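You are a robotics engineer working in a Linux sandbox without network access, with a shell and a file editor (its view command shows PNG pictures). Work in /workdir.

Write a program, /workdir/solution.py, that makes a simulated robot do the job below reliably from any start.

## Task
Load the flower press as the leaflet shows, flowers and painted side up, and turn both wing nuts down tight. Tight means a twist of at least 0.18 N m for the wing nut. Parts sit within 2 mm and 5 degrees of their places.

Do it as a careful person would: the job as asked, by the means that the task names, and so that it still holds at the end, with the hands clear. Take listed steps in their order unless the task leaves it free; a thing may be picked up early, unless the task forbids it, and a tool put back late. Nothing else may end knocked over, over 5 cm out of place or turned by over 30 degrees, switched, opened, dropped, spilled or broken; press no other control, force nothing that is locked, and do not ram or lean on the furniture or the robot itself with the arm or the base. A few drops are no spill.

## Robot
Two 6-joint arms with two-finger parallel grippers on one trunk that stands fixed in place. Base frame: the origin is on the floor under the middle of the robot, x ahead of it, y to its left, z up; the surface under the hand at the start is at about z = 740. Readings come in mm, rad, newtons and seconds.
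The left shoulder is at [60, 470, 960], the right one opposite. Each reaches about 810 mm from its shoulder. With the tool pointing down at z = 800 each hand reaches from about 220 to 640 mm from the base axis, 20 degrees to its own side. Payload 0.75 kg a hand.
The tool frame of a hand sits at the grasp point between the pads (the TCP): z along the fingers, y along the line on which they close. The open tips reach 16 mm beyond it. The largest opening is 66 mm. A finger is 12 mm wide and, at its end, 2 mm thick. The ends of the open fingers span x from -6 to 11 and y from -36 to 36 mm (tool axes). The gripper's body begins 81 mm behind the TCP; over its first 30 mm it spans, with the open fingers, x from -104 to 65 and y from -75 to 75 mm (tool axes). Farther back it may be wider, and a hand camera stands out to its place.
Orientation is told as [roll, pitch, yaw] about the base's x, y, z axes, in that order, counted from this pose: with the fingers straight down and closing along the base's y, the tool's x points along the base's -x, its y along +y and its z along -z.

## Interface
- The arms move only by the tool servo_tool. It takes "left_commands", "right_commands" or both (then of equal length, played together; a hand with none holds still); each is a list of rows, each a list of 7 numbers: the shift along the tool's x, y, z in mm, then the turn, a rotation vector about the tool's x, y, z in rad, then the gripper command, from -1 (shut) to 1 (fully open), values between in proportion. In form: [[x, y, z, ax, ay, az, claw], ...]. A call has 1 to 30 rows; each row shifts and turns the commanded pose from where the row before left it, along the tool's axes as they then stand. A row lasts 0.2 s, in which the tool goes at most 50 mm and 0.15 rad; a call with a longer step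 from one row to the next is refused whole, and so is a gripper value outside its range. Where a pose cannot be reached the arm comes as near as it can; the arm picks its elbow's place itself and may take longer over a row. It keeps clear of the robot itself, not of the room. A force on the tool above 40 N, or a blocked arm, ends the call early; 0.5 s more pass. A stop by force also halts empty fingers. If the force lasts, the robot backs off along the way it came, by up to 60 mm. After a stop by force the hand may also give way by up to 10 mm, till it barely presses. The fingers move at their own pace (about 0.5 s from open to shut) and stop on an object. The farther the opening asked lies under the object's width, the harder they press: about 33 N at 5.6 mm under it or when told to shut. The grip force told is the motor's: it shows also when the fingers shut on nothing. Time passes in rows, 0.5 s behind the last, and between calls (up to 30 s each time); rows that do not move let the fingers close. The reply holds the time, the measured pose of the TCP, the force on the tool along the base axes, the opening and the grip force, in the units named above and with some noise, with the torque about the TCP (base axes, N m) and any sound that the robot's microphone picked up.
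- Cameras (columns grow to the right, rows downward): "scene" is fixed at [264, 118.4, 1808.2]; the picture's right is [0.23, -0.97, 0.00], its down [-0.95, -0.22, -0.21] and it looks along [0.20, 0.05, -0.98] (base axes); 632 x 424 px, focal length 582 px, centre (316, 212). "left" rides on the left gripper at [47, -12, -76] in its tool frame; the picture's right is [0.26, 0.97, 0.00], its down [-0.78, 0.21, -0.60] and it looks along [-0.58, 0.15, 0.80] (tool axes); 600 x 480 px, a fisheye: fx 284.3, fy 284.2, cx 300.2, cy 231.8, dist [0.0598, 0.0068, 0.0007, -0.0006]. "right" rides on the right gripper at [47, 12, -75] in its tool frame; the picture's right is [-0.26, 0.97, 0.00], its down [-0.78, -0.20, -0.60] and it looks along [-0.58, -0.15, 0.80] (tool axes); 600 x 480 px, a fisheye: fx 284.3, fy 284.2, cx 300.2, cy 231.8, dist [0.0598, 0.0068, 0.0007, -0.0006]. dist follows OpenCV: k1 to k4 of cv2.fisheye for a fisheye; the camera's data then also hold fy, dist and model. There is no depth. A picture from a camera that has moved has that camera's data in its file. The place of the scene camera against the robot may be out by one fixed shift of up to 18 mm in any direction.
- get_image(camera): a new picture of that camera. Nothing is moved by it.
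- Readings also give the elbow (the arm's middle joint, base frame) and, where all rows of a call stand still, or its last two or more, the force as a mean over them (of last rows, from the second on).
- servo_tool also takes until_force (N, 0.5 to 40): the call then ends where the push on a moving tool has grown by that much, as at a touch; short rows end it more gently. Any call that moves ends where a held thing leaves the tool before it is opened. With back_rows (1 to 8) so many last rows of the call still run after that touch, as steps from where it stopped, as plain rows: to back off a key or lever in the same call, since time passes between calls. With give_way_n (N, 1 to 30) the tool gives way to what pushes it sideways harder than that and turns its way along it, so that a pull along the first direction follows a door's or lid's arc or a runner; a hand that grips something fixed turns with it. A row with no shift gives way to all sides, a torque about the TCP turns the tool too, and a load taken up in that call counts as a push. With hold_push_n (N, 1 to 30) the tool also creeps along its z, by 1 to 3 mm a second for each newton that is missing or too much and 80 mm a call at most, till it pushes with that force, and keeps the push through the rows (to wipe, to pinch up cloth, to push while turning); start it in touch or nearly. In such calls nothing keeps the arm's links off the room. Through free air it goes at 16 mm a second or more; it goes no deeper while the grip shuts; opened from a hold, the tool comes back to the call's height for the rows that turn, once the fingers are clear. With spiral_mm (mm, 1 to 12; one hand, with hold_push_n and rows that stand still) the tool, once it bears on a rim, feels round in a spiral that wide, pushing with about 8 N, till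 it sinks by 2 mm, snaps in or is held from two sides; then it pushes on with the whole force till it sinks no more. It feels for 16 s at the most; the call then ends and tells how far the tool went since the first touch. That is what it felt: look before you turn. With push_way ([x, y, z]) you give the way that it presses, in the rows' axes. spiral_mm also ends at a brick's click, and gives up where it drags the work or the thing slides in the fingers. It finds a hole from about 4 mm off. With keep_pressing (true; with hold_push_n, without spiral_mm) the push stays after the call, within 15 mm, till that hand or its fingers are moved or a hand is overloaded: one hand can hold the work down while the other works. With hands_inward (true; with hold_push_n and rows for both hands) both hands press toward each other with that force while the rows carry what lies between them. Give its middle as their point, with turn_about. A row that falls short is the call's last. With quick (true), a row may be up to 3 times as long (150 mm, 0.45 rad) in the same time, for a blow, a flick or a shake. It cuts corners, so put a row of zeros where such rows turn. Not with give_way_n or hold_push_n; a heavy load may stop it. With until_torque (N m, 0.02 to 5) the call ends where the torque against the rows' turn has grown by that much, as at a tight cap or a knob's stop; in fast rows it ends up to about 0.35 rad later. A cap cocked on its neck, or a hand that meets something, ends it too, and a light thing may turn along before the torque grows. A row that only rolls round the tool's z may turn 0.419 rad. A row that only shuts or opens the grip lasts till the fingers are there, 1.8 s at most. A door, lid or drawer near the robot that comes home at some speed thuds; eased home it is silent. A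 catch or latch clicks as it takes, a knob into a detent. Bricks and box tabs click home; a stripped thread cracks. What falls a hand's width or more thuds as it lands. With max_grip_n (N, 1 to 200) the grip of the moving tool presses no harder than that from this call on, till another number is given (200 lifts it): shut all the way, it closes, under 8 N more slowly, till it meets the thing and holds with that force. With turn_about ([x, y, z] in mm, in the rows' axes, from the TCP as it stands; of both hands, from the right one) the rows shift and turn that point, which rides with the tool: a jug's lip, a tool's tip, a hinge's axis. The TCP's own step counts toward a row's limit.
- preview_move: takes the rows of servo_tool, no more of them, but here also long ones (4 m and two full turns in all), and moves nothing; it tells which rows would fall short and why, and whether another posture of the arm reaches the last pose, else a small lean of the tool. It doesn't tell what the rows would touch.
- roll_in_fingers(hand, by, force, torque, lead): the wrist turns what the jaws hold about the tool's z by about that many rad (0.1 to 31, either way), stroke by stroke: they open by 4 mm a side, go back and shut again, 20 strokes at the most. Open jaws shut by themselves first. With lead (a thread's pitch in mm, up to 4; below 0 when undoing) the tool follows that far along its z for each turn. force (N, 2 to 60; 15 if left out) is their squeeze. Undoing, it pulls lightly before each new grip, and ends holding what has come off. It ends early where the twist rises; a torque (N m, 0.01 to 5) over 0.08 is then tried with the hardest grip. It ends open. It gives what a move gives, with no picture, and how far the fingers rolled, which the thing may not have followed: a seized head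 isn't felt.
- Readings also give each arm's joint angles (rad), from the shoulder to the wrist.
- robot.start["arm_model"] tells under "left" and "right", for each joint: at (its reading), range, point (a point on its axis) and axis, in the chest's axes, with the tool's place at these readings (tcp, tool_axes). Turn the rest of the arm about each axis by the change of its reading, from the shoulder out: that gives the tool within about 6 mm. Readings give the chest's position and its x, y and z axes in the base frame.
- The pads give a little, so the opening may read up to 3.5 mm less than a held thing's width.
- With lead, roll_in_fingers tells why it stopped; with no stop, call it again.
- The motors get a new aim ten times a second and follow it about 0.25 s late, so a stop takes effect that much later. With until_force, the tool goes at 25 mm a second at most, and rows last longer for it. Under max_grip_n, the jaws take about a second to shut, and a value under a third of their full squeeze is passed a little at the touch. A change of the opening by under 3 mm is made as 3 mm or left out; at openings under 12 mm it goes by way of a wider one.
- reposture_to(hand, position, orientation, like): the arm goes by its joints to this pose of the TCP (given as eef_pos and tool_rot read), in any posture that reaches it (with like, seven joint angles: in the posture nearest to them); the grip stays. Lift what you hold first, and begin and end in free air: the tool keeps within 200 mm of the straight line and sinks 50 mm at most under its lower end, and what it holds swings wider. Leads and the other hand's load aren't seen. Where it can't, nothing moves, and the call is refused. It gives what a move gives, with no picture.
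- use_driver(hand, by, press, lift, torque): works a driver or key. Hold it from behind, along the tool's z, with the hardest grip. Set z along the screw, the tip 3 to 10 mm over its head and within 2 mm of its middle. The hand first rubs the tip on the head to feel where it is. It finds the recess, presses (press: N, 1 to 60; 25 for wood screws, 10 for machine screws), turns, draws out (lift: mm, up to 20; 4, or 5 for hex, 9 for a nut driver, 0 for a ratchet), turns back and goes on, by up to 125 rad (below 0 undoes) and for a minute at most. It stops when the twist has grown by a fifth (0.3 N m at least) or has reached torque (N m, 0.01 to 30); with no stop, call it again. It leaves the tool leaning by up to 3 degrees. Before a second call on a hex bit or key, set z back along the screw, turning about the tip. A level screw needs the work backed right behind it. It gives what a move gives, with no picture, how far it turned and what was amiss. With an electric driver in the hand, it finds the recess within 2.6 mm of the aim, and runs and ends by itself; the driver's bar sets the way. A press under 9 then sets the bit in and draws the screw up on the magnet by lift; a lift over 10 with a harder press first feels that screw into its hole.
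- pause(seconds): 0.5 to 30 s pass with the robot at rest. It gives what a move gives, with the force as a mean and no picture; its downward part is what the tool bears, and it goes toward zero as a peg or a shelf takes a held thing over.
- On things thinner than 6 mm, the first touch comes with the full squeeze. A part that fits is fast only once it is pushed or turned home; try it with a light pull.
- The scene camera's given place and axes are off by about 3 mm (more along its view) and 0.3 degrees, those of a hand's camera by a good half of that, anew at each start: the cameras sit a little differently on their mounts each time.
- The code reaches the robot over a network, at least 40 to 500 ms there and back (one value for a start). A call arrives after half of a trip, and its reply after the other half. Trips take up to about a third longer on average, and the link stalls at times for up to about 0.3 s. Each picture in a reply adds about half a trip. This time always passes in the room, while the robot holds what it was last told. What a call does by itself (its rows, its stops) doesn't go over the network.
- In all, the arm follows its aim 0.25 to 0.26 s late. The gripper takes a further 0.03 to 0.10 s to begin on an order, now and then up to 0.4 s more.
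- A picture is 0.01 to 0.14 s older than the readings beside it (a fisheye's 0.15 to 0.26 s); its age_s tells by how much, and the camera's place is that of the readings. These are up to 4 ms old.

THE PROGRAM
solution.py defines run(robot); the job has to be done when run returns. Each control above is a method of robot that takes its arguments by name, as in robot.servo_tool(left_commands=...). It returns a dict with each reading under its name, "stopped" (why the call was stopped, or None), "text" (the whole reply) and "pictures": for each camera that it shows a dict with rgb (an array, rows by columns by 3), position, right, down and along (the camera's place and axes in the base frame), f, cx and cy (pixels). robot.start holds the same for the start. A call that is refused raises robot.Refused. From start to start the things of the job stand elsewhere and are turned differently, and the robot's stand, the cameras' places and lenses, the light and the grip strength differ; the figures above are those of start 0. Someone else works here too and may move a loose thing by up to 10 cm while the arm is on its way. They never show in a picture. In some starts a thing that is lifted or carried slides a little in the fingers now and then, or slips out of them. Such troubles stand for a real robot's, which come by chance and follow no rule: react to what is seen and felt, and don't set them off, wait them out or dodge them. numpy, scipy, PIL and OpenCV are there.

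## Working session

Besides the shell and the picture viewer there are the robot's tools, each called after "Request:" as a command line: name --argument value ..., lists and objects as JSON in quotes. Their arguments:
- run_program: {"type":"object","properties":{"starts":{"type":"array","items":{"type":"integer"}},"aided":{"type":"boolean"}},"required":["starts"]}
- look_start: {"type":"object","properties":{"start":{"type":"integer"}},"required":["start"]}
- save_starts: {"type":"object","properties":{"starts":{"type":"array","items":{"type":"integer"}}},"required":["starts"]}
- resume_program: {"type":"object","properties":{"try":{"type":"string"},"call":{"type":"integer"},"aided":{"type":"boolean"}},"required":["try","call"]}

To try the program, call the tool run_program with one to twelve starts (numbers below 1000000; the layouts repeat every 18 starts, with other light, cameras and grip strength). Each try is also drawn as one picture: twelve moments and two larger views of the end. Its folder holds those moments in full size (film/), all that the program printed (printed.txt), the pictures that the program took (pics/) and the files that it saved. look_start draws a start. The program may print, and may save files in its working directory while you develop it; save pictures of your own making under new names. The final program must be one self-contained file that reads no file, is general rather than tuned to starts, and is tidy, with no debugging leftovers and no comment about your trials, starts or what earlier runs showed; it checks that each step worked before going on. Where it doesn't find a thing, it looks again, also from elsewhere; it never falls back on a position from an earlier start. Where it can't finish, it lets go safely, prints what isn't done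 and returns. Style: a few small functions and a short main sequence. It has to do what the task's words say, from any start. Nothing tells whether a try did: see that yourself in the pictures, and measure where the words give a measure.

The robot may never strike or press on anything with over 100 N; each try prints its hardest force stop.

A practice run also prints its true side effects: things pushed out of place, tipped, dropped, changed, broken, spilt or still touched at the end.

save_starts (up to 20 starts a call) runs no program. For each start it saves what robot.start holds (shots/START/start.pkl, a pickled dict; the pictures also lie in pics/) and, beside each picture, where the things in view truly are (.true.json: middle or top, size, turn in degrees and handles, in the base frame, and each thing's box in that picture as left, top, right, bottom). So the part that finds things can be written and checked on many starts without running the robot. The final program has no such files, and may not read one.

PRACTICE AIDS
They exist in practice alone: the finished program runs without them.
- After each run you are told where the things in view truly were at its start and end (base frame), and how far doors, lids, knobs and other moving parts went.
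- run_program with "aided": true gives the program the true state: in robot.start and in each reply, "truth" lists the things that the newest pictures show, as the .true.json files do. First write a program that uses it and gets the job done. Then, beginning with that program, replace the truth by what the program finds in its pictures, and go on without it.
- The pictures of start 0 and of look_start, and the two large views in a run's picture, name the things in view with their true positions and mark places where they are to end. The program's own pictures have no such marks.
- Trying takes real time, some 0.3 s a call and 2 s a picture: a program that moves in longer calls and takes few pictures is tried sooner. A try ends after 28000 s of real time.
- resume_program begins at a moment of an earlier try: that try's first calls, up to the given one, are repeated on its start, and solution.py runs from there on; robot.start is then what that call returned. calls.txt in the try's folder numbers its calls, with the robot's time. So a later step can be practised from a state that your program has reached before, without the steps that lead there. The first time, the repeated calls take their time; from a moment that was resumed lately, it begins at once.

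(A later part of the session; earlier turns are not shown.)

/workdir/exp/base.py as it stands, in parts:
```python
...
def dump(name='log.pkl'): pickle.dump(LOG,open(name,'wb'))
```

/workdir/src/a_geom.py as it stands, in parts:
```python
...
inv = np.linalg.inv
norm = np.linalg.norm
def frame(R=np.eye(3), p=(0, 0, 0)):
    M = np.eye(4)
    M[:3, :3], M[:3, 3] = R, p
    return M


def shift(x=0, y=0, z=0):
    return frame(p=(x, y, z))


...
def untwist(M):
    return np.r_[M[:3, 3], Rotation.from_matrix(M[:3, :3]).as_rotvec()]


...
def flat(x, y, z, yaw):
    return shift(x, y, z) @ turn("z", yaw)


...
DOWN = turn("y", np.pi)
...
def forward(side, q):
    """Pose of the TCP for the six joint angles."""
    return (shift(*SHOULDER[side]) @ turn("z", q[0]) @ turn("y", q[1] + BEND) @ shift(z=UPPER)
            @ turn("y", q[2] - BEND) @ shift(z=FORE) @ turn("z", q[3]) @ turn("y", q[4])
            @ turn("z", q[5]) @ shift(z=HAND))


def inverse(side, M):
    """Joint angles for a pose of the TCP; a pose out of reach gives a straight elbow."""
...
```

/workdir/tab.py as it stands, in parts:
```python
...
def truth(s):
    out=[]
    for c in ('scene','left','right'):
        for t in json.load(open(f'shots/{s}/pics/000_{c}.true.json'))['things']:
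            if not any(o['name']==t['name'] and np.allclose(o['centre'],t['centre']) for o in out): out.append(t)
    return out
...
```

```bash
cd /workdir && ls && cat src/a_geom.py && cat exp/e5.py
```

```text
a1.py
a10.py
a11.py
a2.py
a3.py
a4.py
a5.py
a6.py
a7.py
a8.py
a9.py
cal.pkl
cal2.pkl
exp
mont.py
pics
runs
shots
solution.py
src
start0
tab.py
vis0.py
import cv2
import numpy as np
from scipy.spatial.transform import Rotation

inv = np.linalg.inv
norm = np.linalg.norm


def frame(R=np.eye(3), p=(0, 0, 0)):
    M = np.eye(4)
    M[:3, :3], M[:3, 3] = R, p
    return M


def shift(x=0, y=0, z=0):
    return frame(p=(x, y, z))


def turn(axis, angle):
    c, s = np.cos(angle), np.sin(angle)
    i, j = {"x": (1, 2), "y": (2, 0), "z": (0, 1)}[axis]
    M = np.eye(4)
    M[i, i], M[i, j], M[j, i], M[j, j] = c, -s, s, c
    return M


def twist(v):
    return frame(cv2.Rodrigues(np.array(v[3:], float))[0], v[:3])


def untwist(M):
    return np.r_[M[:3, 3], Rotation.from_matrix(M[:3, :3]).as_rotvec()]


def place(M, points):
    return np.asarray(points, float) @ M[:3, :3].T + M[:3, 3]


def flat(x, y, z, yaw):
    return shift(x, y, z) @ turn("z", yaw)


def heading(M):
    return np.arctan2(M[1, 0], M[0, 0])


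DOWN = turn("y", np.pi)
SHOULDER = {"left": np.array([60., 470, 960]), "right": np.array([60., -470, 960])}
UPPER, BEND, FORE, HAND = 305.82, 0.19547, 300., 199.75


def forward(side, q):
    """Pose of the TCP for the six joint angles."""
    return (shift(*SHOULDER[side]) @ turn("z", q[0]) @ turn("y", q[1] + BEND) @ shift(z=UPPER)
            @ turn("y", q[2] - BEND) @ shift(z=FORE) @ turn("z", q[3]) @ turn("y", q[4])
            @ turn("z", q[5]) @ shift(z=HAND))


def inverse(side, M):
    """Joint angles for a pose of the TCP; a pose out of reach gives a straight elbow."""
    w = M[:3, 3] - HAND * M[:3, 2] - SHOULDER[side]
    elbow = np.arccos(np.clip((w @ w - UPPER ** 2 - FORE ** 2) / (2 * UPPER * FORE), -1, 1))
    waist = np.arctan2(w[1], w[0])
    lean = np.arctan2(norm(w[:2]), w[2]) - np.arctan2(FORE * np.sin(elbow), UPPER + FORE * np.cos(elbow))
    W = (turn("z", waist) @ turn("y", lean + elbow)).T @ M
    return np.array([waist, lean - BEND, elbow + BEND, np.arctan2(W[1, 2], W[0, 2]),
                     np.arccos(np.clip(W[2, 2], -1, 1)), np.arctan2(W[2, 1], -W[2, 0])])
import pickle
class Arm:
    def __init__(s,robot,side):
        s.robot,s.side,s.r=robot,side,robot.start; s.claw=1.
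        s.aim=s.q()
        s.lead=np.array([[4,30,9,6,9,6],[4,14,9,6,7,6]])*1e-3
    def read(s):
        r=s.r; return frame(Rotation.from_euler('xyz',r[s.side+'_tool_rot']).as_matrix(),r[s.side+'_eef_pos'])@DOWN
    def q(s): return inverse(s.side,s.read())
    def send(s,qs,**k):
        rows=[];M=forward(s.side,s.aim)
        for q in qs:
            N=forward(s.side,q); rows.append([float(v) for v in untwist(inv(M)@N)]+[s.claw]); M=N
        s.aim=qs[-1].copy()
        for i in range(0,len(rows),30): s.r=s.robot.servo_tool(**{s.side+'_commands':rows[i:i+30]},**k)
        if 'reach' in s.r['text'] or s.r['stopped']: print(s.r['text'])
    def leads(s,d): return np.where(d>0,s.lead[1],-s.lead[0])
    def go(s,g):
        a=s.aim;u=untwist(inv(forward(s.side,a))@forward(s.side,g));n=int(max(norm(u[:3])/25,np.abs(g-a).max()/.08))+1
        L=s.leads(g-s.q())
        s.send([a+(g-a+L)*(i+1)/n for i in range(n)]+[g+L]*2+[g])
def run(robot):
    rng=np.random.default_rng(0);D=[]
    for side,sg in(('left',1),('right',-1)):
        A=Arm(robot,side)
        for k in range(9):
            M=flat(rng.uniform(280,400),sg*rng.uniform(0,120),rng.uniform(850,870),rng.uniform(-.5,.5))@DOWN
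            g=inverse(side,M)
            A.go(inverse(side,shift(rng.normal(0,20),rng.normal(0,20),30)@M)); q0=A.q(); A.go(g)
            mode=k%3;D.append((side,mode,-1,g,q0,g,A.r))
            bias=np.zeros(6)
            for it in range(6):
                q=A.q();e=g-q
                if mode==0:
                    c=g+A.leads(e)*np.clip(np.abs(e)/.003,0,1); A.send([c]*3+[g])
                elif mode==1:
                    c=q+A.leads(e)*np.clip(np.abs(e)/.001,0,.8)+np.where(np.abs(e)>.004,e,0); A.send([c]*12+[q+e*.5])
                else:
                    if it: bias+=e*.7
                    c=g+bias; A.send([c+np.array([8,35,20,16,20,16])*1e-3*(-1)**(i//2)*(1-i/20) for i in range(20)]+[c])
                D.append((side,mode,it,g,q,c,A.r))
        A.go(inverse(side,flat(300,sg*350,1000,0)@DOWN))
    pickle.dump(D,open('ctl.pkl','wb'))
```

```bash
cd /workdir && cat vis0.py && cat tab.py && cat exp/base.py && cat a11.py
```

```text
import numpy as np, cv2
from scipy.spatial.transform import Rotation as Rot
from scipy.ndimage import map_coordinates
def T(R=np.eye(3),p=(0,0,0)):
    M=np.eye(4);M[:3,:3]=R;M[:3,3]=p;return M
def twist(v): return T(Rot.from_rotvec(v[3:]).as_matrix(),v[:3])
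def untwist(M): return np.r_[M[:3,3],Rot.from_matrix(M[:3,:3]).as_rotvec()]
def app(M,P): return np.asarray(P)@M[:3,:3].T+M[:3,3]
inv=np.linalg.inv
def flat(x,y,z,yaw): return T(Rot.from_euler('z',yaw,degrees=True).as_matrix(),(x,y,z))
def campose(pic): return T(Rot.from_matrix(np.c_[pic['right'],pic['down'],pic['along']]).as_matrix(),pic['position'])
def proj(pic,P):
    P=np.asarray(P,float)
    if 'dist' not in pic: return P[...,:2]/P[...,2:]*pic['f']+[pic['cx'],pic['cy']]
    r=np.hypot(P[...,0],P[...,1])+1e-9;t=np.arctan2(r,P[...,2]);k=pic['dist'];t2=t*t
    d=t*(1+t2*(k[0]+t2*(k[1]+t2*(k[2]+t2*k[3]))))
    return P[...,:2]*(d/r)[...,None]*[pic['f'],pic['fy']]+[pic['cx'],pic['cy']]
def rays(pic,uv):
    uv=np.asarray(uv,float)
    if 'dist' not in pic:
        v=np.concatenate([(uv-[pic['cx'],pic['cy']])/pic['f'],np.ones(uv.shape[:-1]+(1,))],-1);return v/np.linalg.norm(v,axis=-1,keepdims=True)
    m=(uv-[pic['cx'],pic['cy']])/[pic['f'],pic['fy']];d=np.linalg.norm(m,axis=-1)+1e-9;k=pic['dist'];t=d.copy()
    for _ in range(8): t2=t*t;t=d/(1+t2*(k[0]+t2*(k[1]+t2*(k[2]+t2*k[3]))))
    return np.concatenate([m/d[...,None]*np.sin(t)[...,None],np.cos(t)[...,None]],-1)
def ortho(pic,C,M,half,res):
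    xs=np.arange(-half[0],half[0]+1e-6,res);ys=np.arange(-half[1],half[1]+1e-6,res)
    G=np.stack([*np.meshgrid(xs,-ys),np.zeros((len(ys),len(xs)))],-1)
    uv=proj(pic,app(inv(C)@M,G)).astype(np.float32)
    return cv2.remap(pic['rgb'],uv[...,0],uv[...,1],cv2.INTER_CUBIC)
def plate_edges(eye,L=85,W=27,t=4,hole=(70,4),bolt=None,step=2.5):
    P=[];D=[];K=[]
    for ax,sg,half,other in((0,1,L,W),(0,-1,L,W),(1,1,W,L),(1,-1,W,L)):
        s=np.arange(-other+2,other-1.9,step)
        p=np.zeros((len(s),3));p[:,ax]=sg*half;p[:,1-ax]=s
        if sg*eye[ax]>half: p[:,2]=-t
        d=np.zeros_like(p);d[:,ax]=sg
        P.append(p);D.append(d);K+=[ax]*len(s)
    if hole:
        a=np.arange(0,2*np.pi,np.pi/10);d=np.c_[np.cos(a),np.sin(a),0*a]
        for sg in(1,-1): P.append(d*hole[1]+[sg*hole[0],0,0]);D.append(d);K+=[2]*len(a)
    if bolt:
        for sg in(1,-1):
            v=eye[:2]-[sg*bolt[0],0];v/=np.linalg.norm(v);z=np.arange(3,49,2.)
            for s2 in(1,-1):
                d=np.tile([-v[1]*s2,v[0]*s2,0],(len(z),1));P.append(d*bolt[1]+np.c_[0*z+sg*bolt[0],0*z,z]);D.append(d);K+=[3]*len(z)
    P=np.vstack(P);D=np.vstack(D);K=np.array(K)
    Tn=np.cross([0,0,1],D);Tn[K==3]=[0,0,1]
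    return P,Tn,K
def feat(rgb):
    f=cv2.GaussianBlur(rgb.astype(np.float32),(0,0),0.6)
    return np.dstack([(f[...,0]-f[...,1])*1.5,(f[...,0]+f[...,1])/2-f[...,2],f.mean(2)*0.6])
def measure(pic,F,M,P,Tn,R,ok=None):
    uv=proj(pic,app(M,P));t=proj(pic,app(M,P+Tn*0.1))-uv;t/=np.linalg.norm(t,axis=1,keepdims=True)+1e-12;n=np.c_[-t[:,1],t[:,0]]
    s=np.arange(-R-1,R+1.01,0.5)
    prof=0
    for o in(-1,0,1):
        g=(uv[:,None]+n[:,None]*s[None,:,None]+o*t[:,None]).astype(np.float32)
        prof=prof+cv2.remap(F,g[...,0],g[...,1],cv2.INTER_LINEAR)/3
    G=np.linalg.norm(prof[:,2:]-prof[:,:-2],axis=2);s=s[1:-1]
    i=np.argmax(G[:,1:-1]*np.exp(-0.5*(s[1:-1]/R)**2),1)+1;r=np.arange(len(P))
    a,b,c=G[r,i-1],G[r,i],G[r,i+1]
    off=s[i]+0.5*np.clip(0.5*(a-c)/np.minimum(a-2*b+c,-1e-6),-1,1)
    h,w=F.shape[:2]
    good=(b>4)&(uv[:,0]>R+2)&(uv[:,0]<w-R-3)&(uv[:,1]>R+2)&(uv[:,1]<h-R-3)
    if ok is not None: good&=ok[np.clip(uv[:,1].astype(int),0,h-1),np.clip(uv[:,0].astype(int),0,w-1)]
    return uv+n*off[:,None],n,good
def fit(pic,M,model,radii=(16,12,8,5,3,2,2),ok=None):
    F=feat(pic['rgb'])
    for R in radii:
        P,Tn,K=model(inv(M)[:3,3])
        q,n,good=measure(pic,F,M,P,Tn,R,ok);q,n,P,K=q[good],n[good],P[good],K[good]
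        res=lambda M:((proj(pic,app(M,P))-q)*n).sum(1)
        for it in range(4):
            r=res(M);J=np.stack([(res(M@twist(e*1e-4))-r)/1e-4 for e in np.eye(6)],1)
            w=1/(1+(r/(R*0.15))**2)
            H=J.T@(J*w[:,None])+np.diag([1e-3]*3+[10]*3)
            M=M@twist(-np.linalg.solve(H,J.T@(w*r)))
    return M,res(M),K,q,H
def fingers_ok(pic):
    dark=(pic['rgb'].max(2)<75)&(np.ptp(pic['rgb'].astype(int),axis=2)<18)
    dark=cv2.morphologyEx(dark.astype(np.uint8),cv2.MORPH_OPEN,np.ones((9,9),np.uint8))
    return cv2.dilate(dark,np.ones((13,13),np.uint8))==0
def draw(pic,pts,sc=2,col=(255,0,0),im=None):
    if im is None: im=cv2.resize(pic['rgb'],None,fx=sc,fy=sc,interpolation=cv2.INTER_CUBIC)
    for u in pts:
        if np.all(np.abs(u)<5000): cv2.circle(im,tuple(np.round(((u+0.5)*sc-0.5)*16).astype(int)),14,col,-1,cv2.LINE_AA,4)
    return im
def save(im,f='pics/m.png'): cv2.imwrite(f,im[...,::-1])
import json,pickle,numpy as np
def truth(s):
    out=[]
    for c in ('scene','left','right'):
        for t in json.load(open(f'shots/{s}/pics/000_{c}.true.json'))['things']:
            if not any(o['name']==t['name'] and np.allclose(o['centre'],t['centre']) for o in out): out.append(t)
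    return out
if __name__=='__main__':
  for s in range(18):
    d=pickle.load(open(f'shots/{s}/start.pkl','rb'))
    print('==',s,d['left_eef_pos'],d['right_eef_pos'],d['chest position'],d['pictures']['scene']['position'],d['pictures']['scene']['f'], d['arm_model']['left']['point'][1], d['arm_model']['right']['point'][1])
    for t in sorted(truth(s),key=lambda t:t['name']):
        print('  ',t['name'],t['centre'],t['yaw'],t['tilt'],t['foot_top_z'], {k:v for k,v in t.items() if k not in('name','centre','yaw','tilt','foot_top_z','box')})
import numpy as np, pickle, os, time
from scipy.spatial.transform import Rotation as Rot
R0=np.diag([-1.,1,-1])
LOG=[]
def rot_of(r,h): return Rot.from_euler('xyz',r[h+'_tool_rot']).as_matrix()@R0
def pos_of(r,h): return np.array(r[h+'_eef_pos'],float)
def ori(yaw=0,pitch=0,roll=0):
    return Rot.from_euler('xyz',[roll,pitch,yaw],degrees=True).as_matrix()@R0
class B:
    def __init__(s,robot):
        s.robot=robot; s.r=robot.start; s.claw={'left':1,'right':1}
        s.cmd={h:(pos_of(s.r,h),rot_of(s.r,h)) for h in('left','right')}
    def rows(s,h,p,R,step=30,ang=0.12,claw=None,hold=2):
        p0,Rc=s.cmd[h]; p=np.array(p,float)
        rv=Rot.from_matrix(Rc.T@R).as_rotvec()
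        n=max(1,int(np.ceil(max(np.linalg.norm(p-p0)/step,np.linalg.norm(rv)/ang))))
        if claw is not None: s.claw[h]=claw
        out=[]
        for i in range(n):
            Ri=Rc@Rot.from_rotvec(rv*i/n).as_matrix()
            out.append([*(Ri.T@(p-p0)/n),*(rv/n),s.claw[h]])
        out+=[[0,0,0,0,0,0,s.claw[h]]]*hold
        s.cmd[h]=(p,R)
        return [[float(v) for v in r] for r in out]
    def send(s,h,rows,**k):
        for i in range(0,len(rows),30):
            s.r=s.robot.servo_tool(**{h+'_commands':rows[i:i+30]},**k)
            if s.r['stopped']: print('STOPPED',s.r['stopped']); break
        return s.r
    def move(s,h,p,R,step=30,ang=0.12,claw=None,hold=2,**k):
        s.send(h,s.rows(h,p,R,step,ang,claw,hold),**k); s.show(h)
    def show(s,h):
        p,R=s.cmd[h]
        print(f"t={s.r['time']} {h} cmd",np.round(p,1),'err',np.round(pos_of(s.r,h)-p,1),np.round(np.degrees(Rot.from_matrix(rot_of(s.r,h)@R.T).as_rotvec()),2),'F',s.r[h+'_contact_force'],'w',s.r[h+'_width'],s.r[h+'_grip_force'])
    def pic(s,c,tag=''):
        r=s.robot.get_image(camera=c); LOG.append((tag,c,r,s.r)); return r
def dump(name='log.pkl'): pickle.dump(LOG,open(name,'wb'))
import pickle,sys,glob
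exec(open('src/a_geom.py').read())
np.set_printoptions(precision=1,suppress=True,linewidth=200)
S={}
for f in sorted(glob.glob(f'runs/{sys.argv[1]}*/ctl.pkl')):
  for side,mode,it,g,q0,c,r in pickle.load(open(f,'rb')):
    M=frame(Rotation.from_euler('xyz',r[side+'_tool_rot']).as_matrix(),r[side+'_eef_pos'])@DOWN
    q=inverse(side,M);G=forward(side,g);d=(turn('z',-g[0])@np.r_[M[:3,3]-G[:3,3],0])[:3]
    S.setdefault((mode,it),[]).append(np.r_[(q-g)*1e3,d,d[0]-d[2]*0.25])
for k in sorted(S): A=np.array(S[k]);print(k,len(A),'rms',np.sqrt((A**2).mean(0)),'med',np.round(np.median(np.abs(A),0)[6:],2).tolist())
```

View /workdir/start0/pics/000_scene.png

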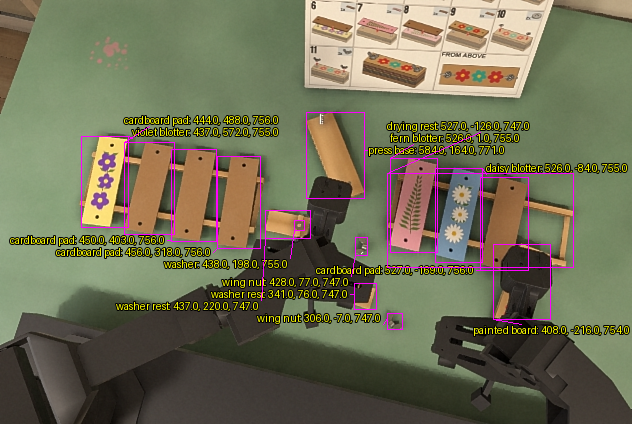

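```bash
cd /workdir && python -c "
from tab import *
for t in truth(0): print(t)
print()
for s in range(18):
    T=truth(s)
    print(s,[(t['name'][:12],[round(v) for v in t['centre'][:2]],round(t['yaw'])) for t in T if any(k in t['name'] for k in ('base','press','board','rack'))])
"
```

```text
{'name': 'press base', 'centre': [584.0, 164.0, 771.0], 'size': [170.0, 54.0, 62.0], 'yaw': 34.0, 'tilt': 0, 'foot_top_z': [740.0, 802.0], 'box': [306, 112, 364, 198]}
{'name': 'cardboard pad', 'centre': [456.0, 318.0, 756.0], 'size': [170.0, 54.0, 4.0], 'yaw': 6.0, 'tilt': 0, 'foot_top_z': [754.0, 758.0], 'box': [217, 156, 260, 248]}
{'name': 'daisy blotter', 'centre': [526.0, -84.0, 755.0], 'size': [170.0, 54.0, 3.0], 'yaw': -1.0, 'tilt': 0, 'foot_top_z': [754.0, 757.0], 'box': [435, 168, 482, 262]}
{'name': 'cardboard pad', 'centre': [527.0, -169.0, 756.0], 'size': [170.0, 54.0, 4.0], 'yaw': -2.0, 'tilt': 0, 'foot_top_z': [754.0, 758.0], 'box': [480, 177, 528, 270]}
{'name': 'violet blotter', 'centre': [437.0, 572.0, 755.0], 'size': [170.0, 54.0, 3.0], 'yaw': 6.0, 'tilt': 0, 'foot_top_z': [754.0, 757.0], 'box': [81, 136, 128, 227]}
{'name': 'cardboard pad', 'centre': [450.0, 403.0, 756.0], 'size': [170.0, 54.0, 4.0], 'yaw': 5.0, 'tilt': 0, 'foot_top_z': [754.0, 758.0], 'box': [171, 149, 216, 241]}
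{'name': 'fern blotter', 'centre': [526.0, 1.0, 755.0], 'size': [170.0, 54.0, 3.0], 'yaw': 0.0, 'tilt': 0, 'foot_top_z': [754.0, 757.0], 'box': [390, 158, 437, 252]}
{'name': 'cardboard pad', 'centre': [444.0, 488.0, 756.0], 'size': [170.0, 54.0, 4.0], 'yaw': 3.0, 'tilt': 0, 'foot_top_z': [754.0, 758.0], 'box': [124, 142, 174, 234]}
{'name': 'painted board', 'centre': [408.0, -216.0, 754.0], 'size': [170.0, 54.0, 12.0], 'yaw': 172.0, 'tilt': 5, 'foot_top_z': [740.0, 768.0], 'box': [493, 244, 550, 319]}
{'name': 'washer', 'centre': [438.0, 198.0, 755.0], 'size': [18.0, 18.0, 2.0], 'yaw': -88.0, 'tilt': 0, 'foot_top_z': [754.0, 756.0], 'box': [294, 220, 304, 230]}
{'name': 'washer', 'centre': [343.0, 98.0, 755.0], 'size': [18.0, 18.0, 2.0], 'yaw': -95.0, 'tilt': 0, 'foot_top_z': [754.0, 756.0]}
{'name': 'wing nut', 'centre': [428.0, 77.0, 747.0], 'size': [34.0, 14.0, 18.0], 'yaw': 176.0, 'tilt': 90, 'foot_top_z': [740.0, 754.0], 'box': [355, 237, 367, 255]}
{'name': 'wing nut', 'centre': [306.0, -7.0, 747.0], 'size': [34.0, 14.0, 18.0], 'yaw': 52.0, 'tilt': 90, 'foot_top_z': [740.0, 754.0], 'box': [387, 313, 402, 329]}
{'name': 'washer rest', 'centre': [341.0, 76.0, 747.0], 'size': [78.0, 40.0, 14.0], 'yaw': -95.0, 'tilt': 0, 'foot_top_z': [740.0, 754.0], 'box': [354, 283, 376, 309]}
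{'name': 'washer rest', 'centre': [437.0, 220.0, 747.0], 'size': [78.0, 40.0, 14.0], 'yaw': -88.0, 'tilt': 0, 'foot_top_z': [740.0, 754.0], 'box': [265, 210, 310, 238]}
{'name': 'drying rest', 'centre': [527.0, -126.0, 747.0], 'size': [330.0, 106.0, 14.0], 'yaw': -89.0, 'tilt': 0, 'foot_top_z': [740.0, 754.0], 'box': [387, 173, 573, 267]}

0 [('press base', [584, 164], 34), ('cardboard pa', [456, 318], 6), ('cardboard pa', [527, -169], -2), ('cardboard pa', [450, 403], 5), ('cardboard pa', [444, 488], 3), ('painted boar', [408, -216], 172)]
1 [('press base', [523, 31], -143), ('cardboard pa', [551, 264], 20), ('cardboard pa', [514, -307], -9), ('cardboard pa', [525, 345], 19), ('cardboard pa', [499, 426], 17), ('painted boar', [513, -486], -103)]
2 [('press base', [603, 96], -102), ('cardboard pa', [559, 289], -10), ('cardboard pa', [601, -235], 6), ('cardboard pa', [576, 372], -11), ('cardboard pa', [593, 456], -13), ('painted boar', [436, -380], -95)]
3 [('press base', [552, 28], 5), ('cardboard pa', [580, 191], 21), ('cardboard pa', [558, -273], -7), ('cardboard pa', [552, 271], 20), ('cardboard pa', [525, 352], 18), ('painted boar', [603, -342], -176)]
4 [('press base', [606, 59], 40), ('cardboard pa', [572, 236], 11), ('cardboard pa', [597, -285], 4), ('cardboard pa', [559, 320], 10), ('cardboard pa', [545, 404], 8), ('painted boar', [504, -487], 26)]
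5 [('press base', [493, 27], 103), ('cardboard pa', [532, 181], -8), ('cardboard pa', [497, -344], -4), ('cardboard pa', [547, 265], -9), ('cardboard pa', [562, 349], -11), ('painted boar', [426, -465], 51)]
6 [('press base', [615, 98], -138), ('cardboard pa', [506, 333], -14), ('cardboard pa', [554, -243], -8), ('cardboard pa', [530, 415], -15), ('cardboard pa', [553, 497], -17), ('painted boar', [530, -357], -123)]
7 [('press base', [364, 105], 100), ('cardboard pa', [504, 311], -14), ('cardboard pa', [567, -216], 2), ('cardboard pa', [527, 393], -15), ('cardboard pa', [550, 474], -17), ('painted boar', [639, -344], 157)]
8 [('press base', [551, -50], -19), ('cardboard pa', [539, 163], -17), ('cardboard pa', [488, -375], -15), ('cardboard pa', [566, 244], -18), ('cardboard pa', [594, 324], -20), ('painted boar', [557, -536], -90)]
9 [('press base', [466, 6], -88), ('cardboard pa', [589, 221], 22), ('cardboard pa', [590, -325], 9), ('cardboard pa', [560, 301], 21), ('cardboard pa', [530, 380], 19), ('painted boar', [356, -419], 12)]
10 [('press base', [537, 130], 100), ('cardboard pa', [516, 317], 12), ('cardboard pa', [539, -213], -19), ('cardboard pa', [501, 401], 11), ('cardboard pa', [486, 485], 9), ('painted boar', [443, -323], 58)]
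11 [('press base', [329, 298], -89), ('cardboard pa', [561, 249], 8), ('cardboard pa', [543, -184], -5), ('cardboard pa', [552, 334], 7), ('cardboard pa', [543, 418], 5), ('painted boar', [434, -308], -6)]
12 [('press base', [620, 113], -118), ('cardboard pa', [543, 304], 4), ('cardboard pa', [563, -256], -15), ('cardboard pa', [540, 389], 3), ('cardboard pa', [538, 474], 1), ('painted boar', [723, -349], 175)]
13 [('press base', [646, 124], -100), ('cardboard pa', [586, 295], -6), ('cardboard pa', [588, -230], 8), ('cardboard pa', [598, 380], -7), ('cardboard pa', [609, 464], -9), ('painted boar', [624, -435], -157)]
14 [('press base', [546, 192], -85), ('cardboard pa', [445, 397], -1), ('cardboard pa', [478, -142], -3), ('cardboard pa', [449, 482], -2), ('cardboard pa', [453, 567], -4), ('painted boar', [590, -321], 134)]
15 [('press base', [524, 101], 16), ('cardboard pa', [494, 282], -4), ('cardboard pa', [407, -217], -21), ('cardboard pa', [503, 367], -5), ('cardboard pa', [511, 451], -7), ('painted boar', [314, -111], 67)]
16 [('press base', [555, 1], 72), ('cardboard pa', [500, 218], 24), ('cardboard pa', [512, -342], 1), ('cardboard pa', [469, 297], 23), ('cardboard pa', [437, 376], 21), ('painted boar', [432, -418], 135)]
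17 [('press base', [528, 77], -84), ('cardboard pa', [503, 252], 12), ('cardboard pa', [411, -269], 6), ('cardboard pa', [488, 335], 11), ('cardboard pa', [472, 419], 9), ('painted boar', [677, -396], 139)]
```

```bash
cd /workdir && cat > exp/e6.py <<'EOF'
import pickle
class Arm:
    def __init__(s,robot,side):
        s.robot,s.side,s.r=robot,side,robot.start; s.claw=1.
        s.aim=s.q()
        s.lead=np.array([[4,30,9,6,9,6],[4,14,9,6,7,6]])*1e-3
    def read(s):
        r=s.r; return frame(Rotation.from_euler('xyz',r[s.side+'_tool_rot']).as_matrix(),r[s.side+'_eef_pos'])@DOWN
    def q(s): return inverse(s.side,s.read())
    def send(s,qs,**k):
        rows=[];M=forward(s.side,s.aim)
        for q in qs:
            N=forward(s.side,q); rows.append([float(v) for v in untwist(inv(M)@N)]+[s.claw]); M=N
        s.aim=qs[-1].copy()
        for i in range(0,len(rows),30): s.r=s.robot.servo_tool(**{s.side+'_commands':rows[i:i+30]},**k)
        if 'reach' in s.r['text'] or s.r['stopped']: print(s.r['text'][:300])
    def leads(s,d): return np.where(d>0,s.lead[1],-s.lead[0])
    def go(s,g,**k):
        a=s.aim;u=untwist(inv(forward(s.side,a))@forward(s.side,g));n=int(max(norm(u[:3])/20,np.abs(g-a).max()/.06))+2
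        L=s.leads(g-s.q())
        s.send([a+(g-a+L)*(i+1)/n for i in range(n)]+[g+L]*2+[g],**k)
    def to(s,M,**k): s.go(inverse(s.side,M),**k)
def run(robot):
    rng=np.random.default_rng(0);D=[]
    arms={h:Arm(robot,h) for h in('left','right')}
    for side,sg in(('left',1),('right',-1)): arms[side].to(flat(330,sg*400,1000,0)@DOWN)
    for side,sg in(('left',1),('right',-1)):
        A=arms[side]
        for k in range(9):
            M=flat(rng.uniform(280,380),sg*rng.uniform(0,120),rng.uniform(850,870),rng.uniform(-.5,.5))@DOWN
            g=inverse(side,M)
            A.go(inverse(side,shift(rng.normal(0,20),rng.normal(0,20),30)@M)); q0=A.q(); A.go(g)
            mode=k%3;D.append((side,mode,-1,g,q0,g,A.r))
            bias=np.zeros(6)
            for it in range(6):
                q=A.q();e=g-q
                if mode==0:
                    c=g+A.leads(e)*np.clip(np.abs(e)/.003,0,1); A.send([c]*3+[g])
                elif mode==1:
                    c=q+A.leads(e)*np.clip(np.abs(e)/.001,0,.8)+np.where(np.abs(e)>.004,e,0); A.send([c]*12+[q+e*.5])
                else:
                    if it: bias+=e*.7
                    c=g+bias; A.send([c+np.array([8,30,16,12,16,12])*1e-3*np.sin(i*np.pi/2)*(1-i/20) for i in range(20)]+[c])
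                D.append((side,mode,it,g,q,c,A.r))
        A.go(inverse(side,flat(330,sg*400,1000,0)@DOWN))
    pickle.dump(D,open('ctl.pkl','wb'))
    b=[t for t in robot.get_image(camera='scene')['truth'] if t['name']=='press base'][0]
    A=arms['left'];yaw=np.radians((b['yaw']+135)%180-135)
    P=flat(*b['centre'][:2],0,yaw)
    A.to(shift(z=860)@P@DOWN);robot.get_image(camera='left')
    A.to(shift(z=790)@P@DOWN);A.to(shift(z=762)@P@DOWN);print(A.r['text'][:400]);robot.get_image(camera='left')
    A.claw=-1;A.send([A.aim]*6,max_grip_n=20);print(A.r['text'][:400])
    A.to(shift(z=850)@P@DOWN);robot.get_image(camera='left');print(A.r['text'][:400])
    P=flat(250,0,0,-np.pi/2)
    A.to(shift(z=850)@P@DOWN);A.to(shift(z=780)@P@DOWN);A.to(shift(z=760)@P@DOWN)
    A.claw=1;A.send([A.aim]*4);A.to(shift(z=900)@P@DOWN);robot.get_image(camera='left');robot.get_image(camera='scene')
EOF
cat src/a_geom.py exp/e6.py > solution.py
python -c "
from tab import *
for s in range(18):
    print(s,[(t['name'][:3],round(t['yaw'])) for t in truth(s) if 'blot' in t['name']],end='; ')
"
```

```text
0 [('dai', -1), ('vio', 6), ('fer', 0)]; 1 [('dai', -8), ('vio', 20), ('fer', -7)]; 2 [('dai', 7), ('vio', -10), ('fer', 8)]; 3 [('dai', -8), ('vio', 21), ('fer', -7)]; 4 [('dai', 5), ('vio', 11), ('fer', 6)]; 5 [('dai', -3), ('vio', -8), ('fer', -2)]; 6 [('dai', -7), ('vio', -14), ('fer', -6)]; 7 [('dai', 3), ('vio', -14), ('fer', 4)]; 8 [('dai', -14), ('vio', -17), ('fer', -13)]; 9 [('dai', 10), ('vio', 22), ('fer', 11)]; 10 [('dai', -18), ('vio', 12), ('fer', -17)]; 11 [('dai', -4), ('vio', 8), ('fer', -3)]; 12 [('dai', -14), ('vio', 4), ('fer', -13)]; 13 [('dai', 9), ('vio', -6), ('fer', 10)]; 14 [('dai', -2), ('vio', -1), ('fer', -1)]; 15 [('dai', -20), ('vio', -4), ('fer', -19)]; 16 [('dai',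 2), ('vio', 24), ('fer', 3)]; 17 [('dai', 7), ('vio', 12), ('fer', 8)]; 
```

Request:
run_program --starts '[7]' --aided true

```text
start 7: the program ran to its end; ended at 472 s after 164 calls; force stops 0; side effects: none; picture: runs/008_start7/film.png
truly, at the start (base frame, mm): press base middle [364.0, 105.0, 771.0], turned 100.0 degrees; cardboard pad middle [504.0, 311.0, 756.0], turned -14.0 degrees; daisy blotter middle [560.0, -131.0, 755.0], turned 3.0 degrees; cardboard pad middle [567.0, -216.0, 756.0], turned 2.0 degrees; violet blotter middle [573.0, 556.0, 755.0], turned -14.0 degrees; cardboard pad middle [527.0, 393.0, 756.0], turned -15.0 degrees; fern blotter middle [553.0, -46.0, 755.0], turned 4.0 degrees; cardboard pad middle [550.0, 474.0, 756.0], turned -17.0 degrees; painted board middle [639.0, -344.0, 758.0], turned 157.0 degrees; washer middle [586.0, 172.0, 755.0], turned -73.0 degrees; washer middle [465.0, 165.0, 755.0], turned -70.0 degrees; wing nut middle [640.0, 124.0, 747.0], turned -178.0 degrees; wing nut middle [325.0, -41.0, 747.0], turned -149.0 degrees; washer rest middle [473.0, 144.0, 747.0], turned -70.0 degrees; washer rest middle [580.0, 193.0, 747.0], turned -73.0 degrees; drying rest middle [538.0, 433.0, 747.0], turned -106.0 degrees
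truly, at the end (base frame, mm): press base middle [249.0, -3.0, 771.0], turned 90.0 degrees; cardboard pad middle [504.0, 311.0, 756.0], turned -14.0 degrees; daisy blotter middle [560.0, -131.0, 755.0], turned 3.0 degrees; cardboard pad middle [567.0, -216.0, 756.0], turned 2.0 degrees; violet blotter middle [573.0, 556.0, 755.0], turned -14.0 degrees; cardboard pad middle [527.0, 393.0, 756.0], turned -15.0 degrees; fern blotter middle [553.0, -46.0, 755.0], turned 4.0 degrees; cardboard pad middle [550.0, 474.0, 756.0], turned -17.0 degrees; painted board middle [639.0, -344.0, 758.0], turned 157.0 degrees; washer middle [586.0, 172.0, 755.0], turned -73.0 degrees; washer middle [465.0, 165.0, 755.0], turned -70.0 degrees; wing nut middle [640.0, 124.0, 747.0], turned -178.0 degrees; wing nut middle [325.0, -41.0, 747.0], turned -149.0 degrees; washer rest middle [473.0, 144.0, 747.0], turned -70.0 degrees; drying rest middle [563.0, -173.0, 747.0], turned -85.0 degrees; washer rest middle [580.0, 193.0, 747.0], turned -73.0 degrees
time: 456.4
left_eef_pos: [363.9, 107.6, 761.4]
left_tool_rot: [0.0, 0.004, -1.398]
left_contact_force: [-8.1, 8.9, -0.4]
left_torque: [-0.26, -0.2, 0.0]
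left_width: 65.9
left_grip_force: 0.1
left_joint angles: [0.874, 0.707, 0.0, 1.541, -0.003, 0.897, -0.524]
left_elbow: [214.0, 285.9, 1149.0]
right_eef_pos: [326.7, -398.4, 1003.6]
right_tool_rot: [0.019, -0.004, 0.004]
right_contact_force: [-2.1
time: 458.7
left_eef_pos: [365.2, 107.7, 762.2]
left_tool_rot: [0.0, 0.004, -1.398]
left_contact_force: [-7.4, 8.4, 0.2]
left_mean force: [-7.84, 8.84, 0.16]
left_torque: [-0.21, -0.18, 0.03]
left_width: 54.4
left_grip_force: 18.8
left_joint angles: [0.871, 0.707, 0.0, 1.539, -0.003, 0.901, -0.525]
left_elbow: [214.8, 286.0, 1149.1]
right_eef_pos: [326.7, -398.3, 1003.5]
right_tool_rot: [0.019, -0
time: 461.1
left_eef_pos: [366.0, 107.4, 848.1]
left_tool_rot: [0.001, 0.006, -1.391]
left_contact_force: [1.2, -2.2, -0.4]
left_torque: [0.26, 0.17, 0.04]
left_width: 54.4
left_grip_force: 19.6
left_joint angles: [0.871, 0.552, 0.0, 1.489, -0.003, 1.105, -0.518]
left_elbow: [194.1, 310.7, 1184.0]
right_eef_pos: [327.3, -398.2, 1003.4]
right_tool_rot: [0.019, -0.004, 0.004]
right_contact_force: [-
time: 467.3
left_eef_pos: [251.9, 1.3, 761.5]
left_tool_rot: [0.005, 0.003, -1.568]
left_contact_force: [3.9, -6.8, 8.4]
left_torque: [0.29, 0.28, -0.09]
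left_width: 54.4
left_grip_force: 19.1
left_joint angles: [1.185, 0.799, 0.0, 1.356, -0.009, 0.988, -0.38]
left_elbow: [157.0, 232.0, 1127.0]
left
```

```bash
cd /workdir && python a11.py 008
```

```text
(0, -1) 6 rms [5.  5.  6.3 1.8 5.3 4.8 1.4 2.4 1.1 1.4] med [1.31, 2.46, 1.01, 1.3]
(0, 0) 6 rms [1.3 2.5 5.4 3.7 2.5 4.1 1.2 1.1 1.2 1. ] med [0.76, 0.7, 1.06, 0.73]
(0, 1) 6 rms [1.5 2.1 2.9 3.6 2.  3.  1.  1.2 0.9 0.9] med [0.13, 0.94, 0.68, 0.4]
(0, 2) 6 rms [1.3 1.6 2.3 3.  4.4 2.3 1.1 1.  0.6 1.1] med [0.99, 0.95, 0.3, 1.0]
(0, 3) 6 rms [1.4 1.8 3.1 2.4 4.4 2.3 0.7 0.8 0.8 0.6] med [0.55, 0.81, 0.58, 0.36]
(0, 4) 6 rms [1.  1.  1.7 4.  3.  4.4 0.7 1.  0.5 0.6] med [0.23, 0.86, 0.12, 0.22]
(0, 5) 6 rms [0.9 1.1 3.9 3.5 4.8 1.7 0.8 0.9 0.6 0.7] med [0.81, 0.77, 0.29, 0.68]
(1, -1) 6 rms [4.2 4.9 7.  2.6 4.6 5.6 1.4 1.8 1.5 1.4] med [0.99, 1.51, 1.71, 0.97]
(1, 0) 6 rms [1.6 4.5 5.5 2.8 7.1 2.7 0.5 0.9 1.4 0.4] med [0.38, 0.89, 0.77, 0.29]
(1, 1) 6 rms [1.6 3.1 4.5 2.  7.5 2.7 1.  1.  0.9 0.9] med [0.32, 0.81, 0.54, 0.19]
(1, 2) 6 rms [1.6 1.9 4.6 3.5 6.7 2.6 0.9 1.3 0.7 0.9] med [0.77, 0.95, 0.34, 0.77]
(1, 3) 6 rms [2.2 1.8 1.9 2.9 3.8 2.2 0.4 1.4 0.8 0.5] med [0.31, 0.88, 0.37, 0.38]
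(1, 4) 6 rms [1.5 1.5 2.3 3.5 5.4 1.9 0.6 1.1 0.6 0.6] med [0.5, 0.92, 0.25, 0.35]
(1, 5) 6 rms [2.3 1.1 2.6 3.1 5.2 2.5 1.1 1.4 0.5 1.1] med [0.59, 0.88, 0.42, 0.67]
(2, -1) 6 rms [3.3 4.  7.2 4.1 6.4 7.4 1.7 1.8 1.5 1.4] med [1.48, 1.02, 1.11, 1.27]
(2, 0) 6 rms [2.  6.9 9.  5.2 6.3 3.  1.3 1.5 2.1 1. ] med [1.09, 0.9, 1.78, 0.48]
(2, 1) 6 rms [1.4 6.6 7.2 2.6 4.5 2.8 1.8 0.8 5.1 0.6] med [0.95, 0.73, 3.0, 0.54]
(2, 2) 6 rms [1.5 5.7 4.3 2.3 4.4 2.6 0.7 0.7 2.1 0.6] med [0.7, 0.37, 2.04, 0.55]
(2, 3) 6 rms [1.2 3.8 3.2 1.  5.6 3.1 1.2 0.6 1.2 1.3] med [1.06, 0.21, 1.1, 1.36]
(2, 4) 6 rms [0.9 3.1 2.  1.1 5.  2.2 0.9 0.5 1.2 0.7] med [0.76, 0.44, 0.63, 0.67]
(2, 5) 6 rms [1.2 2.2 1.9 1.5 3.4 2.5 0.8 0.6 1.2 0.9] med [0.68, 0.46, 1.18, 0.8]
```

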